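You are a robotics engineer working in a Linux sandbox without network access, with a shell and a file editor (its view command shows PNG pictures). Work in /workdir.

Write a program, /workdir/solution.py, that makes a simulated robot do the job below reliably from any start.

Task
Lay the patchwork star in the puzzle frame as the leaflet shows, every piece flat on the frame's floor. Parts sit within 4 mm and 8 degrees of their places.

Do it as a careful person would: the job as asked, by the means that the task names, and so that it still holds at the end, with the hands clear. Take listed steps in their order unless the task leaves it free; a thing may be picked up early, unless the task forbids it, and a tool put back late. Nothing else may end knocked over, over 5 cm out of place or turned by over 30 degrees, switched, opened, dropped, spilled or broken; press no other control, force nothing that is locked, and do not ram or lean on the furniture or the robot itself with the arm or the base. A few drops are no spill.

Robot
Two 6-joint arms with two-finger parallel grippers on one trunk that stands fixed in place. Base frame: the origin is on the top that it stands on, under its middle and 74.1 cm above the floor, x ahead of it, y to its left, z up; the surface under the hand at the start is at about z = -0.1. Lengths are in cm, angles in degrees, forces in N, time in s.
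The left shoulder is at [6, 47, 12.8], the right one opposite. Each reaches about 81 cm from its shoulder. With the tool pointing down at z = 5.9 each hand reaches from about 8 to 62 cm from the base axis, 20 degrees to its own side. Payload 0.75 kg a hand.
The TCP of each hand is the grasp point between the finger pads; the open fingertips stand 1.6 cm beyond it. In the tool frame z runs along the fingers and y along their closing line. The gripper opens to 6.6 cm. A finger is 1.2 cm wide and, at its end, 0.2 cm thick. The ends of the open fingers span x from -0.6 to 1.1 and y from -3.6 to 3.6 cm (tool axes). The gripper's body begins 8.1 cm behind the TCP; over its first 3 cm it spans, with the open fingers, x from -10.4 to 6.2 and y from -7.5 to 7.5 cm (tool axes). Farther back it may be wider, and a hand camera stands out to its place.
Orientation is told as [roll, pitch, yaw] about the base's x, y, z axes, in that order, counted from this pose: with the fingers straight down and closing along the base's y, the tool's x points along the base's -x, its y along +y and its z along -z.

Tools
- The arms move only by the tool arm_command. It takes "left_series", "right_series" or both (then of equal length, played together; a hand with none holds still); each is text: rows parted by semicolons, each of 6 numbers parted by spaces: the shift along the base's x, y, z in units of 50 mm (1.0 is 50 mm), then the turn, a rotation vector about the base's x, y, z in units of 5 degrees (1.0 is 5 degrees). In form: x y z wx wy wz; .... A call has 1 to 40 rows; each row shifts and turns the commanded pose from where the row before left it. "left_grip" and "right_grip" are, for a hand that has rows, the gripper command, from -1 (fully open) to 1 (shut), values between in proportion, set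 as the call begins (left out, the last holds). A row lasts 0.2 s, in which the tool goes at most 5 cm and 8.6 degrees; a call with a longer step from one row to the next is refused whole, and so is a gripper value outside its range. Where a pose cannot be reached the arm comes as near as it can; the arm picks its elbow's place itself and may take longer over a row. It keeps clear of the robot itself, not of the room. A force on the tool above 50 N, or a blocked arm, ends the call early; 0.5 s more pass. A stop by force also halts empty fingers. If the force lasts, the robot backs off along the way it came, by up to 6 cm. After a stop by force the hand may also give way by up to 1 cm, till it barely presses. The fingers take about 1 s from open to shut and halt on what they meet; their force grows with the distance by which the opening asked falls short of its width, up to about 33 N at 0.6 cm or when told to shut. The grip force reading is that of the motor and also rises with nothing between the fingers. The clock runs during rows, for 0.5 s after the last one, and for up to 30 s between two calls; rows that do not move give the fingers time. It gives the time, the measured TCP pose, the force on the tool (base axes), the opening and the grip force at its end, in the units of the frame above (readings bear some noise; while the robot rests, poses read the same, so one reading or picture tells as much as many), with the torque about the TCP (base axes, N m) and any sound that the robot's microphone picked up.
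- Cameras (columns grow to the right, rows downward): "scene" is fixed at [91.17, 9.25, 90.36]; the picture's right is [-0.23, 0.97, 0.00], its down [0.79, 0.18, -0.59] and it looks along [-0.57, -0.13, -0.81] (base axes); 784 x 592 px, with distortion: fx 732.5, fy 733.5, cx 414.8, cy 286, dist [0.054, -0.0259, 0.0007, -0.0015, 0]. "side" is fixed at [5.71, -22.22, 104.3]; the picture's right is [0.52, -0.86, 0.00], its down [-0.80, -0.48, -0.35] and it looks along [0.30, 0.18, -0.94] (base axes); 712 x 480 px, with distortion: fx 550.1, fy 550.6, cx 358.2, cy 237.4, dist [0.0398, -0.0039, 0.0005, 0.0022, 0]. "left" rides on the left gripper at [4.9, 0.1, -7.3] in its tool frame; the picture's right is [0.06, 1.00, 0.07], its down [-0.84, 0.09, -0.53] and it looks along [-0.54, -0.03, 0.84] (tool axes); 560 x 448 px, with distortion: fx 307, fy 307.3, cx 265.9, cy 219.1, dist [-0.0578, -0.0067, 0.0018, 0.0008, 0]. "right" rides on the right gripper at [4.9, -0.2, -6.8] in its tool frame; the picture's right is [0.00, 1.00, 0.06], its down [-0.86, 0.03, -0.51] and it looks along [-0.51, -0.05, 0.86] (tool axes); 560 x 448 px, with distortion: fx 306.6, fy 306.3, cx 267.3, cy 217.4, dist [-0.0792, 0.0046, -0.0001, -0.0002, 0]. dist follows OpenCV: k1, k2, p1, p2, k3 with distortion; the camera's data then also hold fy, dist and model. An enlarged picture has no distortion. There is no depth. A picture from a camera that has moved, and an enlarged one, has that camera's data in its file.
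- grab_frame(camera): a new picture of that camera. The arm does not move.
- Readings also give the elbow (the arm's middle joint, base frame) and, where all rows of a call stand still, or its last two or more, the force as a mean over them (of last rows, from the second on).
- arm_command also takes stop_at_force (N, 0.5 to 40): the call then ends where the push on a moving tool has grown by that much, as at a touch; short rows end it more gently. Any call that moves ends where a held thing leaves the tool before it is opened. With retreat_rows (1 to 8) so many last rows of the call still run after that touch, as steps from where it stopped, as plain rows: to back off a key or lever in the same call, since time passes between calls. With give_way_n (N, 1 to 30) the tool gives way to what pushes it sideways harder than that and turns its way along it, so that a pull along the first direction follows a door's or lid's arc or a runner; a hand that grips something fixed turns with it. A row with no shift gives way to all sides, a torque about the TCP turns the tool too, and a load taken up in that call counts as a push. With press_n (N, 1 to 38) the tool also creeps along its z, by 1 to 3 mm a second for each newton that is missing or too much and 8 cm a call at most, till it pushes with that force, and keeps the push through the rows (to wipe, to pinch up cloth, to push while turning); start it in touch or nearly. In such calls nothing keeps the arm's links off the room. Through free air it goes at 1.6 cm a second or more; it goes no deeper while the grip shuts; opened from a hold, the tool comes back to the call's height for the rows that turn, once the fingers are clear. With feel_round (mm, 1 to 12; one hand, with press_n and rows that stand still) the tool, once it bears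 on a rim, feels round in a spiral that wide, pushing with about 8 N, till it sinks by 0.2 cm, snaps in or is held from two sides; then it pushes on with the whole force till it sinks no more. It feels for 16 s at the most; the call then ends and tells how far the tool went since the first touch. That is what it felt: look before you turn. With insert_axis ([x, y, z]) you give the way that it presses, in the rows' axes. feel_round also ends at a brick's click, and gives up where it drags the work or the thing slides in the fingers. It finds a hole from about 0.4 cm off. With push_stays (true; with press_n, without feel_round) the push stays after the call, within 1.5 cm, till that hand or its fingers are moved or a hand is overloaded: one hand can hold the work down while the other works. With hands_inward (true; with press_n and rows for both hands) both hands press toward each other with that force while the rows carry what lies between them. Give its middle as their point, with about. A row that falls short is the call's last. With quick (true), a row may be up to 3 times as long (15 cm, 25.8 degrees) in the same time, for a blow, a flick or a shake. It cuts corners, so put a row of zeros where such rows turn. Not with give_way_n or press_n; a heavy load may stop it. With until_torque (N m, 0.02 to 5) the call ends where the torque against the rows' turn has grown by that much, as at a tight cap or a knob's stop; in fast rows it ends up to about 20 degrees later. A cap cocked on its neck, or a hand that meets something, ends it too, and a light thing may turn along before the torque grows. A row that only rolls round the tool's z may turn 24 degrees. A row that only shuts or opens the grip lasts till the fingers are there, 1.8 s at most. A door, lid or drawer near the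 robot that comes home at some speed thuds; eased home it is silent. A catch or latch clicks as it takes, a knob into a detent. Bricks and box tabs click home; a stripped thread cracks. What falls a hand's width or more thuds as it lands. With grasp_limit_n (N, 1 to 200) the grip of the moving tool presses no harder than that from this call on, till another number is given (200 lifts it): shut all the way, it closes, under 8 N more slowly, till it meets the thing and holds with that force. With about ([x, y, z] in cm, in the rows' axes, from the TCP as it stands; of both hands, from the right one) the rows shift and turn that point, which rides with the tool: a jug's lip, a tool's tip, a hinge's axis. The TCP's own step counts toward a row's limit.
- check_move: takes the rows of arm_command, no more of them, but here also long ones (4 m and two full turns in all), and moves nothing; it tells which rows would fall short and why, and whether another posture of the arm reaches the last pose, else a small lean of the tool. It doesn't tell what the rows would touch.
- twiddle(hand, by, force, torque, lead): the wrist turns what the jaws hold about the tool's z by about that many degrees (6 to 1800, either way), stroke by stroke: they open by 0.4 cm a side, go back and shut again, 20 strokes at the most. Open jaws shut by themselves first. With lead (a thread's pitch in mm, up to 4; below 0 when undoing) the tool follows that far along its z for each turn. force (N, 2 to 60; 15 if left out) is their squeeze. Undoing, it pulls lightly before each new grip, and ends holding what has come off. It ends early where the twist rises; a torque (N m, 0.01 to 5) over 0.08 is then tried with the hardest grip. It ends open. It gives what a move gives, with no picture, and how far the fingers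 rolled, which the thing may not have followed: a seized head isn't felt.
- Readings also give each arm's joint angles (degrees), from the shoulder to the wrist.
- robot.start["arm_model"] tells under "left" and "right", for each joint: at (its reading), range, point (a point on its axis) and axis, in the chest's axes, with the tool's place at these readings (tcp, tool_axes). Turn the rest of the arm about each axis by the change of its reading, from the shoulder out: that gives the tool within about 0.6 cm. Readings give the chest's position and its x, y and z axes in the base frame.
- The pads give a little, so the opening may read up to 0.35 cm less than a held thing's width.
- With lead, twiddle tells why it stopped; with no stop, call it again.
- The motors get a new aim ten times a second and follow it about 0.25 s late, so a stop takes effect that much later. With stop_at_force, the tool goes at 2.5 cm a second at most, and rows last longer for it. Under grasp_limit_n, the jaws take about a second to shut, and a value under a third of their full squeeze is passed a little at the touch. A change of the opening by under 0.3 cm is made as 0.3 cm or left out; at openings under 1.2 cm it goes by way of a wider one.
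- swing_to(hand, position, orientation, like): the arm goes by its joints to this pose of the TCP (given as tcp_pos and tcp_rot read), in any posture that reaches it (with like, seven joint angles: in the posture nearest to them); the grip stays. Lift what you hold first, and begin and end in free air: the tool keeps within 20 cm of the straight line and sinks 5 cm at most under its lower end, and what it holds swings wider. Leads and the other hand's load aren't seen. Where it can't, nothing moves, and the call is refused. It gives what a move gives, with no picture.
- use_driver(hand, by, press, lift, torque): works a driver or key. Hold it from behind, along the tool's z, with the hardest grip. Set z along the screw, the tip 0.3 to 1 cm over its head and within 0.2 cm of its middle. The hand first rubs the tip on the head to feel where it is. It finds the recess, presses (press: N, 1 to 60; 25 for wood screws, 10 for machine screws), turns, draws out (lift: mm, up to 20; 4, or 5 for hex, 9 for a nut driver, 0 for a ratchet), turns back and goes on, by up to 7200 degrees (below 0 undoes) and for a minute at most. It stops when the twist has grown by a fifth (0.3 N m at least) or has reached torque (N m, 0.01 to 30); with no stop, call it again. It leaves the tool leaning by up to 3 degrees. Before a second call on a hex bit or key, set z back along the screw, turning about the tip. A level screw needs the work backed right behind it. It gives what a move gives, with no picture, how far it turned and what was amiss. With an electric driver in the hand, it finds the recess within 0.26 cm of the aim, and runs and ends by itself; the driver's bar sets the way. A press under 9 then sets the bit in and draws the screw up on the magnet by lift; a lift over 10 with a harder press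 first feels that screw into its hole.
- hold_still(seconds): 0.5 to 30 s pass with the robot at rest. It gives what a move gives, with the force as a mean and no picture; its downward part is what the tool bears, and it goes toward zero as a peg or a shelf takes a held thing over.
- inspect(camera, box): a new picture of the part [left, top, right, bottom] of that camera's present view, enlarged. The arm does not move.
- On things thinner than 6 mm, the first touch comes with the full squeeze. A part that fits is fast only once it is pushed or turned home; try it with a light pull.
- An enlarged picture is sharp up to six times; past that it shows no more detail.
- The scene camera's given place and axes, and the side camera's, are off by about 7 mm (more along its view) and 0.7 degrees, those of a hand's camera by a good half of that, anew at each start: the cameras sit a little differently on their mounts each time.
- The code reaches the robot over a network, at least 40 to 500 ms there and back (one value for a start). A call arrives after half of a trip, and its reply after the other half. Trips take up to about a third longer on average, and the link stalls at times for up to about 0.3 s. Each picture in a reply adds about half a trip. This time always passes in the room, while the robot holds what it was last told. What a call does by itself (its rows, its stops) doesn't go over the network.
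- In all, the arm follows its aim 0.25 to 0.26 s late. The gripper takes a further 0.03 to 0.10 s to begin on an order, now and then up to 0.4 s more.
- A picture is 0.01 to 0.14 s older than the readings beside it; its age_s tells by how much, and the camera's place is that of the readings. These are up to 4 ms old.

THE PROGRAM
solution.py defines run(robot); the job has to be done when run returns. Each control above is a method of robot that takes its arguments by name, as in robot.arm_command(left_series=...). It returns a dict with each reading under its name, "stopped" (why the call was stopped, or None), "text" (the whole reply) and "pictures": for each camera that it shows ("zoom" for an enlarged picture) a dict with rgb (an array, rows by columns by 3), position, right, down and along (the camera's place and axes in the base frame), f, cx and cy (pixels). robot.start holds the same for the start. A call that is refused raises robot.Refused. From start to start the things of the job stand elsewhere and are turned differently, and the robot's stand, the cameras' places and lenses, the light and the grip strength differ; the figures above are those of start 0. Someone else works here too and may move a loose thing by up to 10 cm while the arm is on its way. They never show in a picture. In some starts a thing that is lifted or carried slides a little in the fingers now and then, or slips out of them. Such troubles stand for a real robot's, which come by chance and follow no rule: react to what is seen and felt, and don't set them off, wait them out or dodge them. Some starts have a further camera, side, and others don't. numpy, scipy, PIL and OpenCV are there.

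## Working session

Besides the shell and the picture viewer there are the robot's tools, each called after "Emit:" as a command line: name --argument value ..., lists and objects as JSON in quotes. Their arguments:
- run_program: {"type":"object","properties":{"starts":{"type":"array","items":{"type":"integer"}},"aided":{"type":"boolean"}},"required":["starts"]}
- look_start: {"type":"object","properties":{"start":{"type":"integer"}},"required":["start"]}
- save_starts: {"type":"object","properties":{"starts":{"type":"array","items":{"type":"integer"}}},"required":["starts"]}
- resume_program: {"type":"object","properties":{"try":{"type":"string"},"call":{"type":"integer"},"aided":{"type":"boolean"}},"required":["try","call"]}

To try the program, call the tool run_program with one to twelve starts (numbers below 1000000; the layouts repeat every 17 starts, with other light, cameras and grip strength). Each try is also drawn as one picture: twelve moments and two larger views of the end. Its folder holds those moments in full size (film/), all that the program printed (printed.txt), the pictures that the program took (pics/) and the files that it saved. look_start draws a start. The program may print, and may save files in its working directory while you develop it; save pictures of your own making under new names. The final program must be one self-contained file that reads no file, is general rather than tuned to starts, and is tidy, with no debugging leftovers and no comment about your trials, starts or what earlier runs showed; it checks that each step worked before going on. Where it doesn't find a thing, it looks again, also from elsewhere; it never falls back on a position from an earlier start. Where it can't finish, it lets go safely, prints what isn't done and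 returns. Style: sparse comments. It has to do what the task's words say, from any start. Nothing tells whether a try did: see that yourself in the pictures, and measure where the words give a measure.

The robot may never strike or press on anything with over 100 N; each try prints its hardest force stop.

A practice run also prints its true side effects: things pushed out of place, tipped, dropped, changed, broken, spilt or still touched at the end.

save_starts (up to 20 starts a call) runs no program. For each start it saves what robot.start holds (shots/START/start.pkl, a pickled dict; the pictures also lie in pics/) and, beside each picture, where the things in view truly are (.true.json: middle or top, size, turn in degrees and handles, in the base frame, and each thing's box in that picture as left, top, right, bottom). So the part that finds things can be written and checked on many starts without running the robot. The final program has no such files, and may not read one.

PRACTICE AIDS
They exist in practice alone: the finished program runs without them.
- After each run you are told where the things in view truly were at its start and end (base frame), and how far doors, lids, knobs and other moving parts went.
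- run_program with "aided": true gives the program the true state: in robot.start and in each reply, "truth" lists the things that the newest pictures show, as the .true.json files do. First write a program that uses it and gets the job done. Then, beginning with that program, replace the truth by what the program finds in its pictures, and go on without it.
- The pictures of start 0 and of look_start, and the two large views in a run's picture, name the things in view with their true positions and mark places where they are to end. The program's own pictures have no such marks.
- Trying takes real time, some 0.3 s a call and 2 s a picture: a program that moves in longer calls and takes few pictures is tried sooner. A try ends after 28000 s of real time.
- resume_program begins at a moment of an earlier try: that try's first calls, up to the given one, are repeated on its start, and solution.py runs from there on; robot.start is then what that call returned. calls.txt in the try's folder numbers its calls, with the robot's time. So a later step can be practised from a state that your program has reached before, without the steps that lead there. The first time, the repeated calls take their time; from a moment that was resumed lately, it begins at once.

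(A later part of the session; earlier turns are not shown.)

```bash
cd /workdir && cat src/a_geo.py src/c_find.py
```

```text
"""Lays the patchwork star in its frame, guided by the hand cameras. Lengths in cm, angles in radians."""
from collections import Counter, defaultdict, namedtuple
from contextlib import suppress
from copy import copy
from itertools import product
from operator import itemgetter

import cv2
import numpy as np
from scipy import ndimage
from scipy.optimize import linear_sum_assignment
from scipy.spatial.transform import Rotation

DEG = np.pi / 180
UP = np.array([0.0, 0.0, 1.0])
TOOL_DOWN = np.diag([-1.0, 1.0, -1.0])

# The puzzle's proportions, in cells of its 4 x 4 grid.
INSET = 0.0073
THICKNESS = 0.2
KNOB_HEIGHT = 0.42
KNOB_RADIUS = 0.138
FRAME_OUTER = 2.411
FRAME_INNER = 2.02
FRAME_HEIGHT = 0.489
FRAME_DEPTH = 0.156
COUNTS = {"yellow": 1, "green": 4, "red": 4, "blue": 4, "white": 4}


class Trouble(Exception):
    """A step did not work."""


def turn(vector):
    return cv2.Rodrigues(np.asarray(vector, float))[0]


def turn_of(matrix):
    return Rotation.from_matrix(matrix[:3, :3]).as_rotvec()


def about(axis, angle):
    cross = np.cross(np.eye(3), np.eye(3)["xyz".index(axis)])
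    angle = np.asarray(angle)[..., None, None]
    return np.eye(3) + np.sin(angle) * cross + (1 - np.cos(angle)) * (cross @ cross)


def pose(position=(0, 0, 0), rotation=np.eye(3)):
    result = np.zeros(np.broadcast_shapes(np.shape(position)[:-1], rotation.shape[:-2]) + (4, 4))
    result[..., :3, :3], result[..., :3, 3], result[..., 3, 3] = rotation, position, 1
    return result


def flat(x, y, z, yaw):
    return pose((x, y, z), turn(UP * yaw))


def inverse(p):
    return pose(-p[:3, :3].T @ p[:3, 3], p[:3, :3].T)


def apply(p, points):
    return np.asarray(points, float) @ p[:3, :3].T + p[:3, 3]


def shifted(p, shift):
    return pose(p[..., :3, 3] + shift, p[..., :3, :3])


def stepped(p, step):
    """The pose shifted and turned about its own origin, in the world's axes."""
    return pose(p[:3, 3] + step[:3], turn(step[3:]) @ p[:3, :3])


def step_between(a, b):
    return np.r_[b[:3, 3] - a[:3, 3], turn_of(b @ inverse(a))]


def nudge(step):
    return pose(step[:3], turn(step[3:]))


def within(across, height, tilt, yaw):
    return np.array([across, across, height, tilt * DEG, tilt * DEG, yaw * DEG])


def yaw_of(p):
    return np.arctan2(p[1, 0] - p[0, 1], p[0, 0] + p[1, 1])


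def tilt_of(p):
    return np.arccos(np.clip(p[2, 2], -1, 1))


def wrap(angle, period=2 * np.pi):
    return (angle + period / 2) % period - period / 2


def norm(v):
    return np.linalg.norm(v, axis=-1)


def unit(v):
    return v / (norm(v)[..., None] + 1e-12)


def raised(points, z=0.0):
    return np.c_[points, np.full(len(points), z)]


def square(half):
    return half * np.array([[-1.0, -1], [1, -1], [1, 1], [-1, 1]])


def triangle(leg):
    return (leg - INSET * (2 + 2 ** 0.5)) * np.array([[-1.0, -1], [2, -1], [-1, 2]]) / 3


def circle(radius, count=10):
    angles = np.arange(count) * 2 * np.pi / count
    return radius * np.c_[np.cos(angles), np.sin(angles)]


def sides(polygon):
    """Outward normals and offsets of an anticlockwise convex polygon."""
    normals = unit(np.roll(polygon, -1, -2) - polygon) @ np.array([[0.0, -1], [1, 0]])
    return normals, (normals * polygon).sum(-1)


def rim_points(polygon, offset, count, trim=0.0):
    """Points along each side of a polygon, set outward by the offset."""
    shares = np.linspace(trim, 1 - trim, count)[:, None, None]
    return (polygon + shares * (np.roll(polygon, -1, 0) - polygon) + offset * sides(polygon)[0]).reshape(-1, 2)


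def gap_between(a, b):
    """Widest separation of two convex polygons across one of their sides; negative if they overlap."""
    pairs = (a, *sides(b)), (b, *sides(a))
    return np.maximum(*[((q @ np.swapaxes(n, -1, -2)).min(-2) - d).max(-1) for q, n, d in pairs])


OUTLINES = {"green": square(0.5 - INSET), "white": triangle(2 ** 0.5), "red": triangle(1),
            "blue": triangle(1), "yellow": square(1 - INSET), "frame": square(FRAME_OUTER)}
WALLS = [np.array([[-FRAME_OUTER, FRAME_INNER], [FRAME_OUTER, FRAME_INNER], [FRAME_OUTER, FRAME_OUTER],
                   [-FRAME_OUTER, FRAME_OUTER]]) @ turn(UP * k * np.pi / 2)[:2, :2].T for k in range(4)]


class Body:
    """A piece or the frame; its pose is that of the middle of its top face."""

    def __init__(self, kind, place, seen_from=np.inf):
        self.kind = kind
        self.pose = place
        self.seen_from = seen_from
        self.misses = 0
        self.outline = OUTLINES[kind]
        self.period = np.pi / 2 if len(self.outline) == 4 else 2 * np.pi

    def loops(self):
        return [self.outline, square(FRAME_INNER)[::-1]] if self.kind == "frame" else [self.outline]

    def prisms(self):
        if self.kind == "frame":
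            return [(wall, -FRAME_HEIGHT, 0) for wall in WALLS]
        return [(self.outline, -THICKNESS, 0), (circle(KNOB_RADIUS * 1.05), 0, KNOB_HEIGHT)]

    def footprint(self, cell):
        return apply(self.pose, raised(self.outline) * cell)[:, :2]


class Slot:
    """A piece's place in the frame, in cells. Pieces are laid a little outward to leave room for the last one."""

    # Role: place, yaw, outward shift, and the offset at which the piece is lowered before it slides home.
    ROLES = {"corner": ((1.5, 1.5), 0, (0.033, 0.033), (-0.12, -0.12)),
             "side": ((0, 5 / 3), 45, (0, 0.035), (0, -0.12)),
             "left": ((-2 / 3, 4 / 3), 0, (-0.018, 0.043), (0.06, -0.15)),
             "right": ((2 / 3, 4 / 3), 90, (0.018, 0.043), (-0.06, -0.15)),
             "middle": ((0, 0), 0, (0, 0), (0, 0))}

    def __init__(self, kind, role, quarter):
        place, yaw, outward, offset = self.ROLES[role]
        turned = flat(0, 0, 0, quarter * np.pi / 2)
        self.kind = kind
        self.place = turned @ flat(*place, THICKNESS - FRAME_DEPTH, yaw * DEG)
        self.outward, self.offset = apply(turned, raised([outward, offset]))


def star(left, right):
    """The slots in the leaflet's order, given the colours left and right of the topmost large triangle."""
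    steps = zip(("green", "white", left, right, "yellow"), Slot.ROLES)
    return [Slot(kind, role, quarter) for kind, role in steps for quarter in range(COUNTS[kind])]


class Grid:
    """A level raster over part of the table."""

    def __init__(self, low, high, step):
        self.low, self.step = np.array(low), step
        self.points = np.stack(np.meshgrid(*[np.arange(a, b, step) for a, b in zip(low, high)], indexing="ij"), -1)

    def at(self, field, points):
        index = np.rint((points[..., :2] - self.low) / self.step).astype(np.int32)
        return field[np.clip(index[..., 0], 0, field.shape[0] - 1), np.clip(index[..., 1], 0, field.shape[1] - 1)]

    def redraw(self, view, z):
        """The view's colours on the raster at this height, and where it shows them."""
        points = np.dstack([self.points, np.full(self.points.shape[:2], z)])
        seen = view.shows(points) & (view.slant(points) < 52 * DEG)
        return view.colours(sample(view.rgb, view.project(points))), seen

    def matches(self, centres, yaws, patterns, least, apart, most):
        """The best places and yaws for weighted patterns of points, each looked up in its own field."""
        if not len(centres):
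            return []
        scores = np.array([sum(self.at(field, centres[:, None] + points @ about("z", yaw)[:2, :2].T).mean(1)
                               for field, points in patterns) for yaw in yaws])
        best, found = scores.max(0), []
        while best.max() > least and len(found) < most:
            index = best.argmax()
            found.append((best[index], *centres[index], yaws[scores[:, index].argmax()]))
            best[norm(centres - centres[index]) < apart] = least
        return found


def grid_under(view, z, step):
    eye = view.pose[:3, 3]
    return Grid(eye[:2] - 1.3 * (eye[2] - z), eye[:2] + 1.3 * (eye[2] - z), step)


def frame_guesses(view, z, cell, scales):
    """Likely poses of the frame, best first."""
    grid = grid_under(view, z, 0.3)
    colour, seen = grid.redraw(view, z)
    wood = cv2.GaussianBlur(((likeness(colour, "frame") - 0.3) * seen).astype(np.float32), (0, 0), 1)
    centres = grid.points[::3, ::3][ndimage.maximum_filter(seen, 41)[::3, ::3]]
    found = []
    for scale in scales:
        wall, inside, outside = (rim_points(square(half), 0, 9, 0.05) * cell * scale for half in (2.22, 1.75, 2.75))
        patterns = (wood, wall), (-0.4 * np.maximum(wood, 0), inside), (-0.6 * np.maximum(wood, 0), outside)
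        found += grid.matches(centres, np.radians(np.arange(0, 90, 5)), patterns, 0.1, cell, 3)
    return [flat(x, y, z, yaw) for _, x, y, yaw in sorted(found, reverse=True)[:4]]


def piece_guesses(view, z, cell, kinds):
    """Likely kinds and poses of pieces whose top faces are near this height."""
    grid = grid_under(view, z, 0.17)
    colour, seen = grid.redraw(view, z - THICKNESS * cell / 2)
    knob = 0.6 * likeness(colour, "knob")
    for kind in kinds:
        like = (likeness(colour, kind) * seen).astype(np.float32)
        if kind == "white":
            around = cv2.blur(like * colour[..., 0], (65, 65)) / (cv2.blur(like, (65, 65)) + 1e-4)
            like *= ramp(colour[..., 0] - around, -0.02, 0.14)
        body = Body(kind, None)
        outline = body.outline * cell
        dense = cv2.blur(like, (int(0.7 * cell / grid.step),) * 2) > 0.25
        inner = np.r_[rim_points(outline * 0.8, 0, 6, 0.05), rim_points(outline * 0.5, 0, 3, 0.15)]
        patterns = (np.where(seen, np.maximum(like, knob), 0.4), inner), (-0.7 * like, rim_points(outline, 0.5, 6, 0.05))
        for _, x, y, yaw in grid.matches(grid.points[::2, ::2][dense[::2, ::2]], np.arange(0, body.period, 9 * DEG),
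                                         patterns, 0.4, 0.5 * norm(outline).max(), COUNTS[kind] + 3):
            yield kind, flat(x, y, z, yaw)


def coloured_right(view, body, cell):
    """Whether the picture has the colours of a piece's face and knob where they belong."""
    found = []
    for kind, points in ((body.kind, raised(rim_points(body.outline * 0.75, 0, 8))),
                         ("knob", raised(circle(KNOB_RADIUS / 2), KNOB_HEIGHT * 0.85))):
        points = apply(body.pose, points * cell)
        rgb = sample(view.rgb, view.project(points))[view.shows(points)]
        colours, glare = view.colours(rgb), rgb[:, 0] > 245
        if not len(rgb) or np.maximum(likeness(colours, kind), glare).mean() < 0.4:
            return False
        found.append(np.median(colours, 0))
    return norm(found[0] - found[1]) > 0.12


def tint_of(view, body, cell):
    points = apply(body.pose, raised(rim_points(body.outline * 0.7, 0, 8)) * cell)
    return np.median(view.colours(sample(view.rgb, view.project(points))), 0)[1:]


def depths(eye, rays, body, cell):
    """How far along each ray each prism of a body lies, for each of its poses; infinite if the ray passes by."""
    found = []
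    for polygon, low, high in body.prisms():
        normals, offsets = sides(polygon)
        normals = np.vstack([raised(normals), UP, -UP]) @ np.swapaxes(body.pose[..., :3, :3], -1, -2)
        room = (np.r_[offsets, high, -low] * cell - (normals * (eye - body.pose[..., None, :3, 3])).sum(-1))[..., None]
        rate = (normals / room).astype(np.float32) @ rays.T.astype(np.float32)
        enter, leave = np.where(room < 0, rate, np.inf).min(-2), np.where(room < 0, 0, rate).max(-2)
        found.append(np.where(enter > leave, 1 / np.maximum(enter, 1e-9), np.inf))
    return np.array(found)


class Silhouettes:
    """Finds a piece in any attitude near a place, from where several views show its colour and its knob's."""

    def __init__(self, views, kind, tint, others, cell, near, room):
        self.kind, self.cell = kind, cell
        self.radius = norm(OUTLINES[kind]).max() * cell
        evidence = [self._evidence(view, tint, others) for view in views]
        level = Grid(near[:2] - 11, near[:2] + 11, 0.5).points.reshape(-1, 2)
        spots = np.vstack([raised(level, near[2] + z) for z in (1.5, 3.5)])
        votes = -10.0 * (room.grid.at(room.depth, spots) > 1)
        for view, weights in zip(views, evidence):
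            blur = 0.25 * self.radius * view.focal[0] / norm(view.pose[:3, 3] - near)
            share, around = (cv2.GaussianBlur(np.maximum(weights[..., 0], 0), (0, 0), k * blur) for k in (1, 3))
            votes += np.sqrt(sample(share - around, view.project(spots)).clip(0)) * view.shows(spots)
        self.centre, self.bundles = spots[votes.argmax()], []
        disc = Grid((-1, -1), (1, 1), 0.065).points
        for view, weights in zip(views, evidence):
            eye = view.pose[:3, 3]
            points = self.centre + raised(disc[norm(disc) < 1] * (self.radius + 1.3)) @ view.pose[:3, :3].T
            rays = unit(points - eye)
            behind = np.vstack([(near[2] - eye[2]) / rays[:, 2], *(depths(eye, rays, other, cell) for other in others)])
            self.bundles.append((eye, rays, sample(weights, view.project(points)), behind.min(0) + 0.5))

    def _evidence(self, view, tint, others):
        """How much each pixel speaks for or against the piece's face, and its knob."""
        colour = view.colours()
        free = [view.without([other for other in others if other.kind in kinds], self.cell)
                for kinds in ([self.kind], ["yellow", "frame"])]
        face = likeness(colour, self.kind)
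        if self.kind == "white":
            face *= ramp(colour[..., 0] - np.percentile(np.r_[colour[face * free[0] > 0.5, 0], 0], 70), 0.03, 0.18)
        elif tint:
            ratio = colour[..., 1:] @ [1, 1j] / tint
            face *= ramp(np.abs(np.angle(ratio)), 26 * DEG, 14 * DEG) * ramp(np.abs(ratio), 0.5, 0.75)
        return (np.dstack([face - 0.4, likeness(colour, "knob") * (1 - face) - 0.5]) * np.dstack(free)).astype(np.float32)

    def _scores(self, places):
        """The evidence that each pose takes in, and the number of rays that meet it."""
        total = area = 0
        for eye, rays, weights, behind in self.bundles:
            plate, knob = depths(eye, rays, Body(self.kind, places), self.cell)
            plate, knob = plate < np.minimum(knob, behind), knob < np.minimum(plate, behind)
            total, area = total + plate @ weights[:, 0] + knob @ weights[:, 1], area + (plate | knob).sum(-1)
        return total, area

    def best(self):
        """The pose that a narrowing random search ends at, or None if it does not explain the pictures."""
        random = np.random.default_rng(0)
        turned_over = pose(-UP * THICKNESS * self.cell, turn(unit(np.array([1.0, 1, 0])) * np.pi))
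        places = pose(self.centre + random.normal(0, 0.15 * self.radius, (1200, 3)),
                      Rotation.from_quat(random.normal(size=(1200, 4))).as_matrix())
        scores = np.concatenate([self._scores(part)[0] for part in np.split(places, 12)])
        for keep, size in zip(np.geomspace(60, 4, 50).astype(int), np.geomspace(0.3, 0.025, 50)):
            steps = random.normal(0, size, (keep * 12, 6)) * (random.random((keep * 12, 6)) < 0.5)
            steps = pose(steps[:, :3] * 0.6 * self.radius, Rotation.from_rotvec(steps[:, 3:]).as_matrix())
            steps[::12], steps[1::12] = np.eye(4), turned_over
            places = places[np.argsort(-scores)[:keep], None] @ steps.reshape(keep, 12, 4, 4)
            scores = self._scores(places)[0]
            places, scores = places[np.arange(keep), scores.argmax(1)], scores.max(1)
        place = places[scores.argmax()]
        score, area = self._scores(place)
        coloured = sum(np.maximum(weights[:, 0], 0).sum() for _, _, weights, _ in self.bundles)
        self.quality = score / max(area, 1), score / max(coloured, 1), area / len(self.bundles)
        return place if score > max(0.25 * area, 0.7 * coloured, 25 * len(self.bundles)) else None


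class Room:
    """Where the table is bare, and how deep any other place lies in what may stand tall."""

    HEIGHT = 29

    def __init__(self):
        self.grid = Grid((-10, -80), (85, 80), 0.3)
        self.table = np.zeros(self.grid.points.shape[:2], bool)
        self.low = self.table.copy()
        self.depth = np.maximum(np.abs(self.grid.points[..., 0] - 30) - 22, -10)

    def near(self, body, cell, margin):
        normals, offsets = sides(body.footprint(cell))
        return (self.grid.points @ normals.T - offsets).max(-1) < margin

    def add(self, views, z, frame, pieces, cell):
        """Takes even areas of the colour round the frame for the table, and those round the pieces for low as well."""
        by_frame = self.near(frame, cell, 4) & ~self.near(frame, cell, 1.5)
        self.low |= np.any([self.near(body, cell, 2) for body in [frame, *pieces]], 0)
        areas, tints = [], []
        for view in views:
            colour, seen = self.grid.redraw(view, z)
            slope = norm(np.concatenate(np.gradient(cv2.GaussianBlur(colour, (0, 0), 1) * [1, 2, 2], axis=(0, 1)), -1))
            labels = ndimage.label(ndimage.binary_erosion(seen & (slope < 0.035), iterations=2))[0]
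            tints.append(colour[by_frame & (labels > 0), 1:])
            for label in np.flatnonzero(np.bincount(labels.ravel()) > 60)[1:]:
                areas.append((labels == label, colour[labels == label, 1:].mean(0)))
        table_tint = np.median(np.vstack(tints), 0)
        for area, tint in areas * 4:
            if norm(tint - table_tint) < 0.05 and (area.sum() > 1000 or (area & self.low).sum() > 40):
                self.table |= area
            if (area & (self.table | self.low)).sum() > 40:
                self.low |= area
        grown = ndimage.distance_transform_edt(~self.low) * self.grid.step < 5
        inward = ndimage.distance_transform_edt(grown) - ndimage.distance_transform_edt(~grown)
        self.depth = 4 - inward * self.grid.step

    def rules_out(self, place):
        return self.low.any() and self.grid.at(self.depth, place[:3, 3]) > 1

    def intrusion(self, points):
        return np.where(points[..., 2] < self.HEIGHT, self.grid.at(self.depth, points), -10).max(-1)

    def bare_spots(self, bodies, cell, radius):
        bare = self.table & ~np.any([self.near(body, cell, 1) for body in bodies], 0)
        return self.grid.points[::10, ::10][ndimage.distance_transform_edt(bare)[::10, ::10] * self.grid.step > radius]


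def read_leaflet(view):
    """The slots of the star that the leaflet's drawings show, or None if none can be made out."""
    tints = {"green": (-0.1, -0.3, 0.3), "white": (0.4, 0, 0), "red": (-0.1, 0.5, 0.2), "blue": (-0.15, -0.15, -0.4),
             "yellow": (0.1, 0.2, 0.7)}
    choices = star("red", "blue"), star("blue", "red")
    points = np.vstack([apply(slot.place, raised(OUTLINES[slot.kind] * 0.5))[:, :2] for slot in choices[0]])
    expected = np.array([[tints[slot.kind] for slot in slots for _ in OUTLINES[slot.kind]] for slots in choices])
    expected = unit((expected - expected.mean(1, keepdims=True)).reshape(2, -1))
    colour = (view.colours() * [0.5, 1, 1]).astype(np.float32)
    turned = np.vstack([scale * points @ about("z", np.radians(np.arange(0, 90, 3)))[:, :2, :2] for scale in (0.95, 1.05)])
    best = np.zeros(2)
    for level in (0.2, 0.3, 0.45, 0.6, 0.8):
        yellow = ndimage.binary_opening((colour[..., 2] - np.abs(colour[..., 1] - 0.15)) * view.clear > level, iterations=2)
        for contour in cv2.findContours(yellow.astype(np.uint8), cv2.RETR_EXTERNAL, cv2.CHAIN_APPROX_NONE)[0]:
            m = cv2.moments(contour)
            if m["m00"] < 150:
                continue
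            stretch = np.linalg.cholesky(np.array([[m["mu20"], m["mu11"]], [m["mu11"], m["mu02"]]]) * 3 / m["m00"])
            found = sample(colour, turned * [1, -1] @ stretch.T + np.array([m["m10"], m["m01"]]) / m["m00"])
            best = np.maximum(best, (unit((found - found.mean(1, keepdims=True)).reshape(len(found), -1)) @ expected.T).max(0))
    return choices[best.argmax()] if best.max() > 0.75 and np.ptp(best) > 0.15 else None
```

```bash
cd /workdir && cat src/b_vis.py src/d_arm.py
```

```text
# Hue, its tolerance and least saturation of each colour, in white-balanced log colour.
COLOURS = {"green": (140, 26, 0.13), "red": (28, 33, 0.2), "blue": (249, 35, 0.14),
           "yellow": (77, 18, 0.24), "frame": (52, 36, 0.08), "knob": (64, 28, 0.13)}
TO_OPPONENT = np.array([[1 / 3, 1 / 3, 1 / 3], [0.7071, -0.7071, 0], [0.4082, 0.4082, -0.8165]], np.float32).T


def ramp(value, low, high):
    return np.clip((value - low) / (high - low), 0, 1)


def likeness(colour, kind):
    saturation = np.hypot(colour[..., 1], colour[..., 2])
    if kind == "white":
        return ramp(saturation, 0.2, 0.1)
    hue, tolerance, least = COLOURS[kind]
    off = np.abs(wrap(np.arctan2(colour[..., 2], colour[..., 1]) - hue * DEG)) / DEG
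    return ramp(off, 1.3 * tolerance, 0.7 * tolerance) * ramp(saturation, 0.7 * least, 1.3 * least)


def sample(image, pixels):
    grid = np.asarray(pixels, np.float32).reshape(-1, pixels.shape[-2], 2)
    found = cv2.remap(image, grid, None, cv2.INTER_LINEAR, borderMode=cv2.BORDER_REPLICATE)
    return found.reshape(pixels.shape[:-1] + image.shape[2:])


class View:
    """A picture with its lens, the camera's estimated pose and a mask of the usable pixels."""

    def __init__(self, picture, grey=(0, 0, 0)):
        self.rgb = cv2.GaussianBlur(picture["rgb"].astype(np.float32), (0, 0), 0.7)
        self.grey = np.array(grey, np.float32)
        self.focal = np.array([picture["f"], picture.get("fy", picture["f"])])
        self.centre = np.array([picture["cx"], picture["cy"]])
        self.dist = np.array(picture.get("dist", np.zeros(5)), float)
        axes = np.array([picture["right"], picture["down"], picture["along"]]).T
        self.pose = pose(picture["position"], Rotation.from_matrix(axes).as_matrix())
        self.clear = np.zeros(self.rgb.shape[:2], np.float32)
        self.clear[2:-2, 2:-2] = 1
        self.tied_to_frame = False

    def colours(self, rgb=None):
        """Log brightness, red-green and yellow-blue. An overexposed channel counts as the brightest."""
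        rgb = self.rgb if rgb is None else rgb
        light = np.log(rgb + 6) - TO_OPPONENT @ self.grey
        return (light + ramp(rgb, 240, 250) * (light.max(-1, keepdims=True) - light)) @ TO_OPPONENT

    def project(self, points):
        local = apply(inverse(self.pose), points)
        x, y = np.moveaxis(np.clip(local[..., :2] / np.maximum(local[..., 2:], 1e-3), -30, 30), -1, 0)
        k1, k2, p1, p2, k3 = self.dist
        r2 = np.minimum(x * x + y * y, 2.6)
        radial = 1 + r2 * (k1 + r2 * (k2 + r2 * k3)) + 2 * np.clip(p1 * y + p2 * x, -0.01, 0.01)
        return np.stack([x * radial + p2 * r2, y * radial + p1 * r2], -1) * self.focal + self.centre

    def rays(self, pixels):
        points = ((np.asarray(pixels, float) - self.centre) / self.focal).reshape(-1, 1, 2)
        return raised(cv2.undistortPoints(points, np.eye(3), self.dist)[:, 0], 1) @ self.pose[:3, :3].T

    def on_level(self, pixels, z):
        rays, eye = self.rays(pixels), self.pose[:3, 3]
        return eye + rays * ((z - eye[2]) / np.minimum(rays[:, 2:], -1e-3))

    def shows(self, points):
        return sample(self.clear, self.project(points)) > 0.99

    def slant(self, points):
        offset = self.pose[:3, 3] - points
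        return np.arctan2(norm(offset[..., :2]), offset[..., 2])

    def without(self, bodies, cell):
        """The usable pixels that show none of these bodies."""
        clear = self.clear.copy()
        for body in bodies:
            for polygon, low, high in body.prisms():
                rim = rim_points(polygon, 0.03, 5)
                pixels = self.project(apply(body.pose, np.r_[raised(rim, low), raised(rim, high)] * cell))
                cv2.fillConvexPoly(clear, cv2.convexHull(pixels.astype(np.int32)), 0)
        return clear


def hidden(view, points, body, cell, margin, knob_only=False):
    """Which points lie behind the body."""
    into = inverse(body.pose)
    eye, ends = apply(into, view.pose[:3, 3]) / cell, apply(into, points) / cell
    result = np.zeros(len(points), bool)
    for polygon, low, high in body.prisms():
        if knob_only and high <= 0:
            continue
        normals, offsets = sides(polygon)
        normals = np.vstack([raised(normals), UP, -UP])
        offsets = np.r_[offsets + margin, high + margin if high > 0 else -0.03, -low]
        room, rate = offsets - normals @ eye, (ends - eye) @ normals.T
        reach = room / np.where(np.abs(rate) < 1e-9, 1e-9, rate)
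        result |= np.where(rate < 0, reach, 0).max(1) < np.minimum(np.where(rate >= 0, reach, 1).min(1), 1)
    return result


class Edges:
    """The places where a picture shows the outline of a body's top face, near where it is expected."""

    def __init__(self, view, body, others, cell, reach):
        self.body = body
        self.local, along, self.side = self._outline_points(view, cell)
        axes, points = body.pose[:3, :3], apply(body.pose, self.local * cell)
        both = np.r_[points, points - axes[:, 2] * THICKNESS * cell]
        visible = view.shows(both)
        for other in others:
            near = "frame" in (body.kind, other.kind) or norm(other.pose[:3, 3] - body.pose[:3, 3]) < 2.6 * cell
            if near and visible.any():
                visible &= ~hidden(view, both, other, cell, 0.025, other is body)
        keep, foot_shows = visible.reshape(2, -1)
        self.share = keep.mean()
        self.local, self.side, along, points = self.local[keep], self.side[keep], along[keep], points[keep]
        self.count = len(points)
        self.good, self.merit = np.zeros(self.count, bool), 0.0
        if not self.count:
            return
        self.pixels = view.project(points)
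        tangents = unit(view.project(points + 0.02 * along @ axes.T) - self.pixels)
        self.normals = tangents @ np.array([[0.0, 1], [-1, 0]])
        flank = ((view.project(both[len(keep):][keep]) - self.pixels) * self.normals).sum(1)
        self._search(view, tangents, np.clip(flank, 0, 25)[:, None], foot_shows[keep, None], reach)

    def _outline_points(self, view, cell):
        local, along, side = [], [], []
        for loop in self.body.loops():
            for a, b in zip(raised(loop), raised(np.roll(loop, -1, 0))):
                distance = norm(apply(self.body.pose, (a + b) / 2 * cell) - view.pose[:3, 3])
                count = int(np.clip(norm(b - a) * cell * view.focal[0] / distance / 5, 8, 70))
                trim = 0.06 / norm(b - a)
                local.append(a + np.linspace(trim, 1 - trim, count)[:, None] * (b - a))
                along.append(np.tile(unit(b - a), (count, 1)))
                side.append(np.full(count, len(side)))
        return np.vstack(local), np.vstack(along), np.concatenate(side)

    def _search(self, view, tangents, flank, foot_shows, reach):
        """Scores each step of colour across the outline, as the face's edge and as the foot of its flank."""
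        kind = self.body.kind
        steps = np.arange(-reach - 4, reach + 5 + int(flank.max()))
        line = self.pixels[:, None] + steps[:, None] * self.normals[:, None]
        rgb = sum(sample(view.rgb, line + s * tangents[:, None]) for s in (-1.5, 0, 1.5)) / 3
        colour = view.colours(rgb)
        like, light = likeness(colour, kind), colour[..., 0]
        own = light[(like > 0.5) & (steps < max(-1, reach - 8))]
        shade = (np.percentile(own, 85 if kind == "white" else 60) if own.size else 5.0) - light
        if kind == "white":
            like *= ramp(shade, 1.0, 0.6)
        change = norm(np.roll(rgb, -1, 1) - np.roll(rgb, 1, 1))
        before, after = np.roll(change, 1, 1), np.roll(change, -1, 1)
        strength = change / (rgb.mean(-1) + 25)
        peak = (change >= before) & (change > after) & (strength > 0.035) & (sample(view.clear, line) > 0.99)
        place = steps + np.clip(0.5 * (before - after) / (before + after - 2 * change - 1e-6), -0.5, 0.5)
        inner_like, outer_like = np.roll(like, 3, 1), np.roll(like, -3, 1)
        bright = ramp(np.roll(shade, 2, 1), *((0.55, 0.15) if kind == "white" else (0.9, 0.2)))
        darker = ramp(np.roll(light, 2, 1) - np.roll(light, -2, 1), 0, 0.08)
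        ends, wide = ramp(inner_like - outer_like, 0.1, 0.5), flank > 5
        if kind == "frame":
            top, foot = np.where(wide, darker, np.maximum(darker, ends)), 0 * ends
        else:
            at_foot = np.minimum(np.arange(len(steps)) + np.rint(flank).astype(int), len(steps) - 4)
            backed = np.take_along_axis(ndimage.maximum_filter1d(peak, 5), at_foot, 1)
            goes_on = (0.3 * darker + outer_like * (0.25 * (kind != "white") + 0.45 * darker)) * (0.5 + 0.5 * backed)
            top = np.where(wide & foot_shows, goes_on, np.maximum(darker, ends * ((flank < 1) | ~foot_shows)))
            foot = ends * foot_shows * np.where(wide, 0.6, 1 - darker)
        self.offset = np.c_[place, place - flank]
        self.score = np.c_[top * bright, foot] * np.tile(np.tanh(strength / 0.25) * peak * inner_like, 2)
        self.score *= np.abs(self.offset) <= reach + 0.5

    def residuals(self, view, cell, width):
        """Distances to the best edges, their weights and their derivatives by the points' places."""
        points = apply(self.body.pose, self.local * cell)
        here = view.project(points)
        slope = np.stack([((view.project(points + 1e-3 * axis) - here) * self.normals).sum(1) / 1e-3
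                          for axis in np.eye(3)], 1)
        miss = self.offset - ((here - self.pixels) * self.normals).sum(1)[:, None]
        merit = self.score / (1 + (miss / width) ** 2) ** 2
        best = np.arange(self.count), merit.argmax(1)
        self.good = (np.abs(miss[best]) < 1.5) & (self.score[best] > 0.04)
        self.merit = ramp(merit[best], 0, 0.4).mean()
        return miss[best], merit[best], slope, points

    def support(self):
        return self.good.mean() if self.count else 0.0

    def sides_found(self):
        return int((np.bincount(self.side[self.good]) >= 3).sum())


def fit(view, spreads, others, cell, reach, camera_spread=np.zeros((6, 6)), pivot=np.zeros(3)):
    """Moves the bodies and the camera, within their spreads, onto the edges in the picture.

    A spread is a matrix whose columns are the likely shifts and turns: a body's in its own axes, the camera's in
    the world's axes about the pivot. Returns each body's edges and the camera's covariance.
    """
    size = 6 + 6 * len(spreads)
    total, everything = np.zeros(size), list(dict.fromkeys([*spreads, *others]))
    for span in reach:
        edges = {body: Edges(view, body, everything, cell, span) for body in spreads}
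        for width in np.geomspace(1.5 * span, max(1.5, span / 6), 7):
            normal, pull = np.eye(size), -total
            for index, (body, edge) in enumerate(edges.items(), 1):
                if not edge.count:
                    continue
                miss, weight, slope, points = edge.residuals(view, cell, width)
                own, columns = slope @ body.pose[:3, :3], np.r_[:6, 6 * index:6 * index + 6]
                rows = np.c_[-np.c_[slope, np.cross(points - pivot, slope)] @ camera_spread,
                             np.c_[own, np.cross(edge.local * cell, own)] @ spreads[body]]
                weighted = rows.T * weight / (1 + (width / 3) ** 2)
                normal[np.ix_(columns, columns)] += weighted @ rows
                pull[columns] += weighted @ miss
            step = np.linalg.solve(normal, pull)
            total += step
            view.pose = pose(pivot) @ nudge(camera_spread @ step[:6]) @ pose(-pivot) @ view.pose
            for (body, spread), part in zip(spreads.items(), step[6:].reshape(-1, 6)):
                body.pose = body.pose @ nudge(spread @ part)
    return edges, camera_spread @ np.linalg.inv(normal)[:6, :6] @ camera_spread.T


def spread_of(across, height, tilt, yaw):
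    return np.diag(within(across, height, tilt, yaw))


def slides(held, scale):
    """The spread of a piece at this pose in the tool: its knob may slide and turn between the pads."""
    shifts = held[:3, :3].T * [0.05 * scale, 0.02, 0.03 * scale]
    turns = np.vstack([held[:2, :3], UP]).T * np.radians([0.3, 0.6 * scale, 1.5 * scale])
    return np.block([[shifts, np.cross(1.1 * UP, turns.T).T], [np.zeros((3, 3)), turns]])


def refit(view, kind, guess, others, cell, spread, doubt):
    """A piece fitted to the picture from a guess that may be `doubt` off; its edges hold it as their body."""
    body = Body(kind, guess)
    span = int(np.clip(doubt * view.focal[0] / norm(guess[:3, 3] - view.pose[:3, 3]), 5, 40))
    return fit(view, {body: spread}, others, cell, (span, span // 2, 4) if span > 12 else (span, 4))[0][body]


def tool_axes(yaw, lean=0.0):
    """Fingers down, closing across the yaw direction and leaning along it."""
    return about("z", yaw) @ about("y", -lean) @ TOOL_DOWN


def eased(count):
    return (1 - np.cos(np.linspace(0, np.pi, count + 1)[1:])) / 2


class Chain:
    """Closed-form kinematics of waist, shoulder, elbow and a three-axis wrist."""

    JOINTS = [0, 1, 3, 4, 5, 6]
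    COMFORT = np.radians([[-150, 150], [-90, 66], [32, 180], [-60, 60], [25, 120], [-165, 165]])

    def __init__(self, model, chest):
        at = np.radians(model["at"])[self.JOINTS]
        points, axes = np.array(model["point"])[self.JOINTS], np.array(model["axis"])[self.JOINTS]
        tool = Rotation.from_matrix(np.array(model["tool_axes"]).T).as_matrix()
        upper, fore = points[2] - points[1], points[4] - points[2]
        heading = np.arctan2(-axes[1, 0], axes[1, 1])
        dips = [np.arctan2(-link[2], link @ about("z", heading)[:, 0]) for link in (upper, fore)]
        limits = np.radians(model["range"])[self.JOINTS]
        self.low = np.maximum(limits[:, 0] + 5 * DEG, self.COMFORT[:, 0])
        self.high = np.minimum(limits[:, 1] - 5 * DEG, self.COMFORT[:, 1])
        self.shoulder = points[1] + chest
        self.links = norm(upper), norm(fore)
        self.hand = tool.T @ (model["tcp"] - points[4])
        self.signs = np.sign([axes[0, 2], 1, 1, axes[3] @ fore, 1, axes[5] @ tool[:, 2]])
        self.zero = np.r_[[heading, dips[0], dips[1] - dips[0]] - (self.signs * at)[:3], 0, 0, 0]
        self.flange = np.eye(3)
        self.flange = self.forward(at)[:3, :3].T @ tool

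    def hinges(self, joints):
        """The axis of each joint, a point on it, and the tool's pose."""
        axes, points, point, turned = [], [], self.shoulder, np.eye(3)
        for axis, angle, length in zip("zyyxyx", self.signs * joints + self.zero, (0, *self.links, 0, 0, 0)):
            axes.append(turned[:, "xyz".index(axis)])
            points.append(point)
            turned = turned @ about(axis, angle)
            point = point + turned[:, 0] * length
        turned = turned @ self.flange
        return np.array(axes), np.array(points), pose(point + turned @ self.hand, turned)

    def forward(self, joints):
        return self.hinges(joints)[2]

    def wrist(self, tool):
        return tool[..., :3, 3] - tool[..., :3, :3] @ self.hand - self.shoulder

    def joints(self, tool):
        x, y, z = np.moveaxis(self.wrist(tool), -1, 0)
        a, b = self.links
        bend = np.arccos(np.clip((x * x + y * y + z * z - a * a - b * b) / (2 * a * b), -1, 1))
        heading = np.arctan2(y, x)
        dip = np.arctan2(-z, np.hypot(x, y)) - np.arctan2(b * np.sin(bend), a + b * np.cos(bend))
        r = about("y", -dip - bend) @ about("z", -heading) @ tool[..., :3, :3] @ self.flange.T
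        angles = np.stack([heading, dip, bend, np.arctan2(r[..., 1, 0], -r[..., 2, 0]),
                           np.arccos(np.clip(r[..., 0, 0], -1, 1)), np.arctan2(r[..., 0, 1], r[..., 0, 2])], -1)
        return wrap((angles - self.zero) * self.signs)

    def room(self, tool):
        joints = self.joints(tool)
        return np.minimum(joints - self.low, self.high - joints)

    def strain(self, tool):
        """Zero in easy postures, about one at a joint's limit and infinite beyond it."""
        room = self.room(tool)
        return np.where(room < 0, np.inf, ramp(room, 20 * DEG, 0) ** 2).sum(-1)

    def arc(self, start, end, pace=3.0):
        """Tool poses that swing the wrist round the shoulder, keeping a held piece level."""
        ends = []
        for tool in (start, end):
            wrist = self.wrist(tool)
            heading, yaw = np.arctan2(wrist[1], wrist[0]), yaw_of(tool[:3, :3] @ TOOL_DOWN)
            roll = -self.signs[5] * self.joints(tool)[5]
            tilt = turn_of(about("z", -yaw) @ tool[:3, :3] @ TOOL_DOWN)
            ends.append(np.r_[heading, norm(wrist[:2]), wrist[2], heading + roll + wrap(yaw - heading - roll), tilt])
        change = ends[1] - ends[0]
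        length = norm(change[:3] * [max(ends[0][1], ends[1][1]), 1, 1]) + 20 * norm(change[4:]) + 8 * abs(change[3])
        count = int(np.pi / 2 * max(length / pace, norm(change[3:]) / (2.3 * DEG * pace))) + 3
        path = []
        for heading, radius, height, yaw, *tilt in ends[0] + eased(count)[:, None] * change:
            axes = about("z", yaw) @ turn(tilt) @ TOOL_DOWN
            path.append(pose(self.shoulder + about("z", heading) @ [radius, 0, height] + axes @ self.hand, axes))


class HandCamera:
    """A hand camera's seat on the tool, its white balance and the part of its picture that the fingers hide."""

    # A finger's silhouette in the tool's axes, with y counted outward from its pad.
    FINGER = np.array([[1.46, 1.41, -1.5], [0.8, 0.15, 1.6], [0.8, 0, 1.6], [-0.21, 0, 1.6], [-1.3, 0.26, -2.0]])

    def __init__(self, pictures, readings, opening):
        views = [View(picture) for picture in pictures]
        seats = [inverse(reading) @ view.pose for reading, view in zip(readings, views)]
        self.told_seat = stepped(seats[0], np.mean([step_between(seats[0], seat) for seat in seats], 0))
        for view in views:
            view.pose = self.told_seat
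        shift = np.zeros(3)
        for span, count, width in ((0.9, 19, 3.0), (0.16, 17, 1.2)):
            trials = shift + np.stack(np.meshgrid(*[np.linspace(-span, span, count)] * 3), -1).reshape(-1, 3)
            shift = trials[np.argmax(self._contrast(views, opening, trials, width) - 0.02 * norm(trials) ** 2)]
        self.seat = shifted(self.told_seat, shift)
        self.grey = self._grey(views)
        rows, columns = views[0].clear.shape
        pixels = np.stack(np.meshgrid(np.arange(columns), np.arange(rows)), -1).reshape(-1, 2)
        self.rays = unit(views[0].rays(pixels)).reshape(rows, columns, 3).astype(np.float32)

    def _fingers(self, opening):
        return [(side, (self.FINGER + [0, opening / 2, 0]) * [1, side, 1]) for side in (-1, 1)]

    def _contrast(self, views, opening, shifts, width):
        """How much darker the pictures are inside the fingers' outline than outside, for each shift of the seat."""
        lights, contrasts = [np.log(view.rgb.max(-1) + 15) for view in views], []
        for side, outline in self._fingers(opening):
            for a, b, count in zip(outline, outline[1:], (12, 3, 7, 12)):
                points = a + np.linspace(0.12, 0.88, count)[:, None] * (b - a) - shifts[:, None]
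                pixels = views[0].project(points)
                along = unit(views[0].project(points + 0.01 * (b - a)) - pixels)
                out = side * width * along @ np.array([[0.0, 1], [-1, 0]])
                steps = np.tanh([(sample(light, pixels + out) - sample(light, pixels - out)) / 0.6 for light in lights])
                contrasts.append(np.maximum(steps, -0.5 * steps).mean(0))
        return np.hstack(contrasts).mean(1)

    @staticmethod
    def _grey(views):
        colours = np.vstack([view.colours(cv2.blur(view.rgb, (4, 4))[::4, ::4]).reshape(-1, 3) for view in views])
        tints, grey = colours[colours[:, 0] > 4, 1:], np.array([0.07, 0.1])
        for _ in range(30):
            grey = np.average(tints, 0, np.exp(-norm((tints - grey) / [0.03, 0.06]) ** 2 / 2) + 1e-12)
        return np.r_[0, grey]

    def clear(self, opening):
        clear = self.rays[..., 0] > -2.2 * self.rays[..., 2]
        for side, outline in self._fingers(opening):
            corners = np.r_[outline[:1] + [0, side, 0], outline] - self.seat[:3, 3]
            planes = side * unit(np.cross(corners[:-1], corners[1:]))
            beyond = self.rays @ planes.T.astype(np.float32) > 0.014
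            clear &= beyond[..., -1] | beyond[..., 0] & beyond[..., 1:].any(-1)
        return clear


class Arm:
    """Moves one arm by its readings, corrected by the errors that the calibration has found."""

    # Likely errors: joint angles, their effect on place alone, the tool's seat, the base, and a passing rest.
    PASSING = np.r_[[0.08] * 3, [0.2 * DEG] * 3]
    ERRORS = np.r_[np.radians([0.7, 1, 1, 3, 3, 3, 0.3, 0.3, 0.3, 1.2, 1.2, 0.1]), [0.25] * 3, [0.7 * DEG] * 3,
                   [0.2] * 3, PASSING]
    BACKLASH = np.radians([0.15, 0.55, 0.25, 0.08, 0.08, 0.1])
    JERK = np.radians([0.05, 0.12, 0.2, 0.15, 0.15, 0.15])
    OPEN = 6.6
    EMPTY = 0.35

    def __init__(self, robot, side):
        self.robot, self.side = robot, side
        self.chain = Chain(robot.start["arm_model"][side], np.array(robot.start["chest position"]))
        self.errors = np.zeros(len(self.ERRORS))
        self.play = np.zeros(6)
        self._note(robot.start)
        self.camera = HandCamera([robot.start["pictures"][side]], [self.read], self.opening)
        self.aim = pose(self.read[:3, 3], TOOL_DOWN)

    def _note(self, reply):
        angles = Rotation.from_euler("xyz", reply[self.side + "_tcp_rot"], degrees=True)
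        self.read = pose(reply[self.side + "_tcp_pos"], angles.as_matrix() @ TOOL_DOWN)
        self.opening = reply[self.side + "_opening"]
        self.pressing = reply[self.side + "_wrist_force"][2] > 4.5

    def effects(self, read):
        """How each error shifts and turns the tool."""
        axes, points, _ = self.chain.hinges(self.chain.joints(read))
        levers, none = np.cross(axes, read[:3, 3] - points).T, np.zeros((3, 6))
        seat = np.kron(np.eye(2), read[:3, :3])
        return np.hstack([np.block([[levers, levers], [axes.T, none]]), seat, np.eye(6, 3), np.eye(6)])

    def corrected(self, read):
        return stepped(read, self.effects(read) @ self.errors)

    @property
    def pose(self):
        return self.corrected(self.read)

    @property
    def yaw(self):
        return yaw_of(self.pose[:3, :3] @ TOOL_DOWN)

    def reading_at(self, goal):
        read = goal
        for _ in range(4):
            read = stepped(goal, -self.effects(read) @ self.errors)
        return read

    def _command(self, rows, **options):
        series = ";".join(" ".join(f"{value:.5f}" for value in row / np.repeat([5, 5 * DEG], 3)) for row in rows)
        reply = self.robot.arm_command(**{self.side + "_series": series}, **options)
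        self._note(reply)
        return reply["stopped"]

    def follow(self, changes):
        """Turns the joints row by row, taking up the play of those that move and slackening the others."""
        joints, aims = self.chain.joints(self.aim), [self.aim]
        for change in changes:
            play = np.clip(self.play + change / (0.1 * DEG), -1, 1) * (change != 0)
            joints, self.play = joints + change + self.BACKLASH * (play - self.play), play
            last = aims[-1]
            step = step_between(last, self.chain.forward(joints))
            parts = int(max(norm(step[:3]) / 4.8, norm(step[3:]) / (8.3 * DEG))) + 1
            aims += [stepped(last, step * (part + 1) / parts) for part in range(parts)]
        for first in range(0, len(aims) - 1, 40):
            chunk = aims[first:first + 41]
            stopped = self._command([step_between(a, b) for a, b in zip(chunk, chunk[1:])])
            self.aim = self.read if stopped else chunk[-1]
            if stopped:
                raise Trouble(f"the {self.side} arm was stopped: {stopped}")

    def trace(self, path):
        self.follow(wrap(np.diff(self.chain.joints(np.array([self.read, *path])), axis=0)))

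    def swing(self, goal, pace=3.0):
        self.trace(self.chain.arc(self.read, self.reading_at(goal), pace))

    def glide(self, goal, pace=0.6):
        step = step_between(self.read, self.reading_at(goal))
        count = int(np.pi / 2 * max(norm(step[:3]), 15 * norm(step[3:])) / pace) + 2
        self.trace([stepped(self.read, share * step) for share in eased(count)])

    def inch(self, goal, tolerance):
        """One step toward the goal with as few joints as will do, since each that moves may jerk."""
        miss = step_between(self.pose, goal) / tolerance
        effects = self.effects(self.read)[:, :6] * self.chain.signs / tolerance[:, None]
        options = []
        for used in list(product((0, 1), repeat=6))[1:]:
            part = effects * used
            change = np.linalg.solve(part.T @ part + np.eye(6) / (3 * DEG) ** 2, part.T @ miss)
            options.append((norm(miss - part @ change) ** 2 + ((part * self.JERK) ** 2).sum(), change))
        change = min(options, key=itemgetter(0))[1]
        count = int(np.abs(change).max() / (0.5 * DEG)) + 2
        self.follow([change / count] * min(count, 20))

    def amiss(self, goal, tolerance):
        miss = np.abs(step_between(self.pose, goal)) / tolerance
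        return np.repeat([norm(miss[:2]), miss[2], norm(miss[3:5]), miss[5]], [2, 1, 2, 1]) > 1

    def settle(self, goal, tolerance, tries=12):
        """Inches up to the goal, but no deeper than where the hand bears on something."""
        for left in range(tries, -1, -1):
            if self.pressing:
                goal = shifted(goal, UP * max(self.pose[2, 3] + 0.1 - goal[2, 3], 0))
            amiss = self.amiss(goal, tolerance)
            if not amiss.any():
                return True
            if left:
                self.inch(goal, np.where(amiss, 0.6, 1) * tolerance)
        return False

    def grip(self, opening):
        self._command(np.zeros((7, 6)), **{self.side + "_grip": 1 - 2 * opening / self.OPEN})

    def picture(self):
        return self.robot.grab_frame(camera=self.side)["pictures"][self.side]

    def view_of(self, picture):
        view = View(picture, self.camera.grey)
        view.read = view.pose @ inverse(self.camera.told_seat)
        view.pose = self.corrected(view.read) @ self.camera.seat
        view.clear *= self.camera.clear(self.opening)
        return view

    def look(self):
        view = self.view_of(self.picture())
        self.read = view.read
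        return view
```

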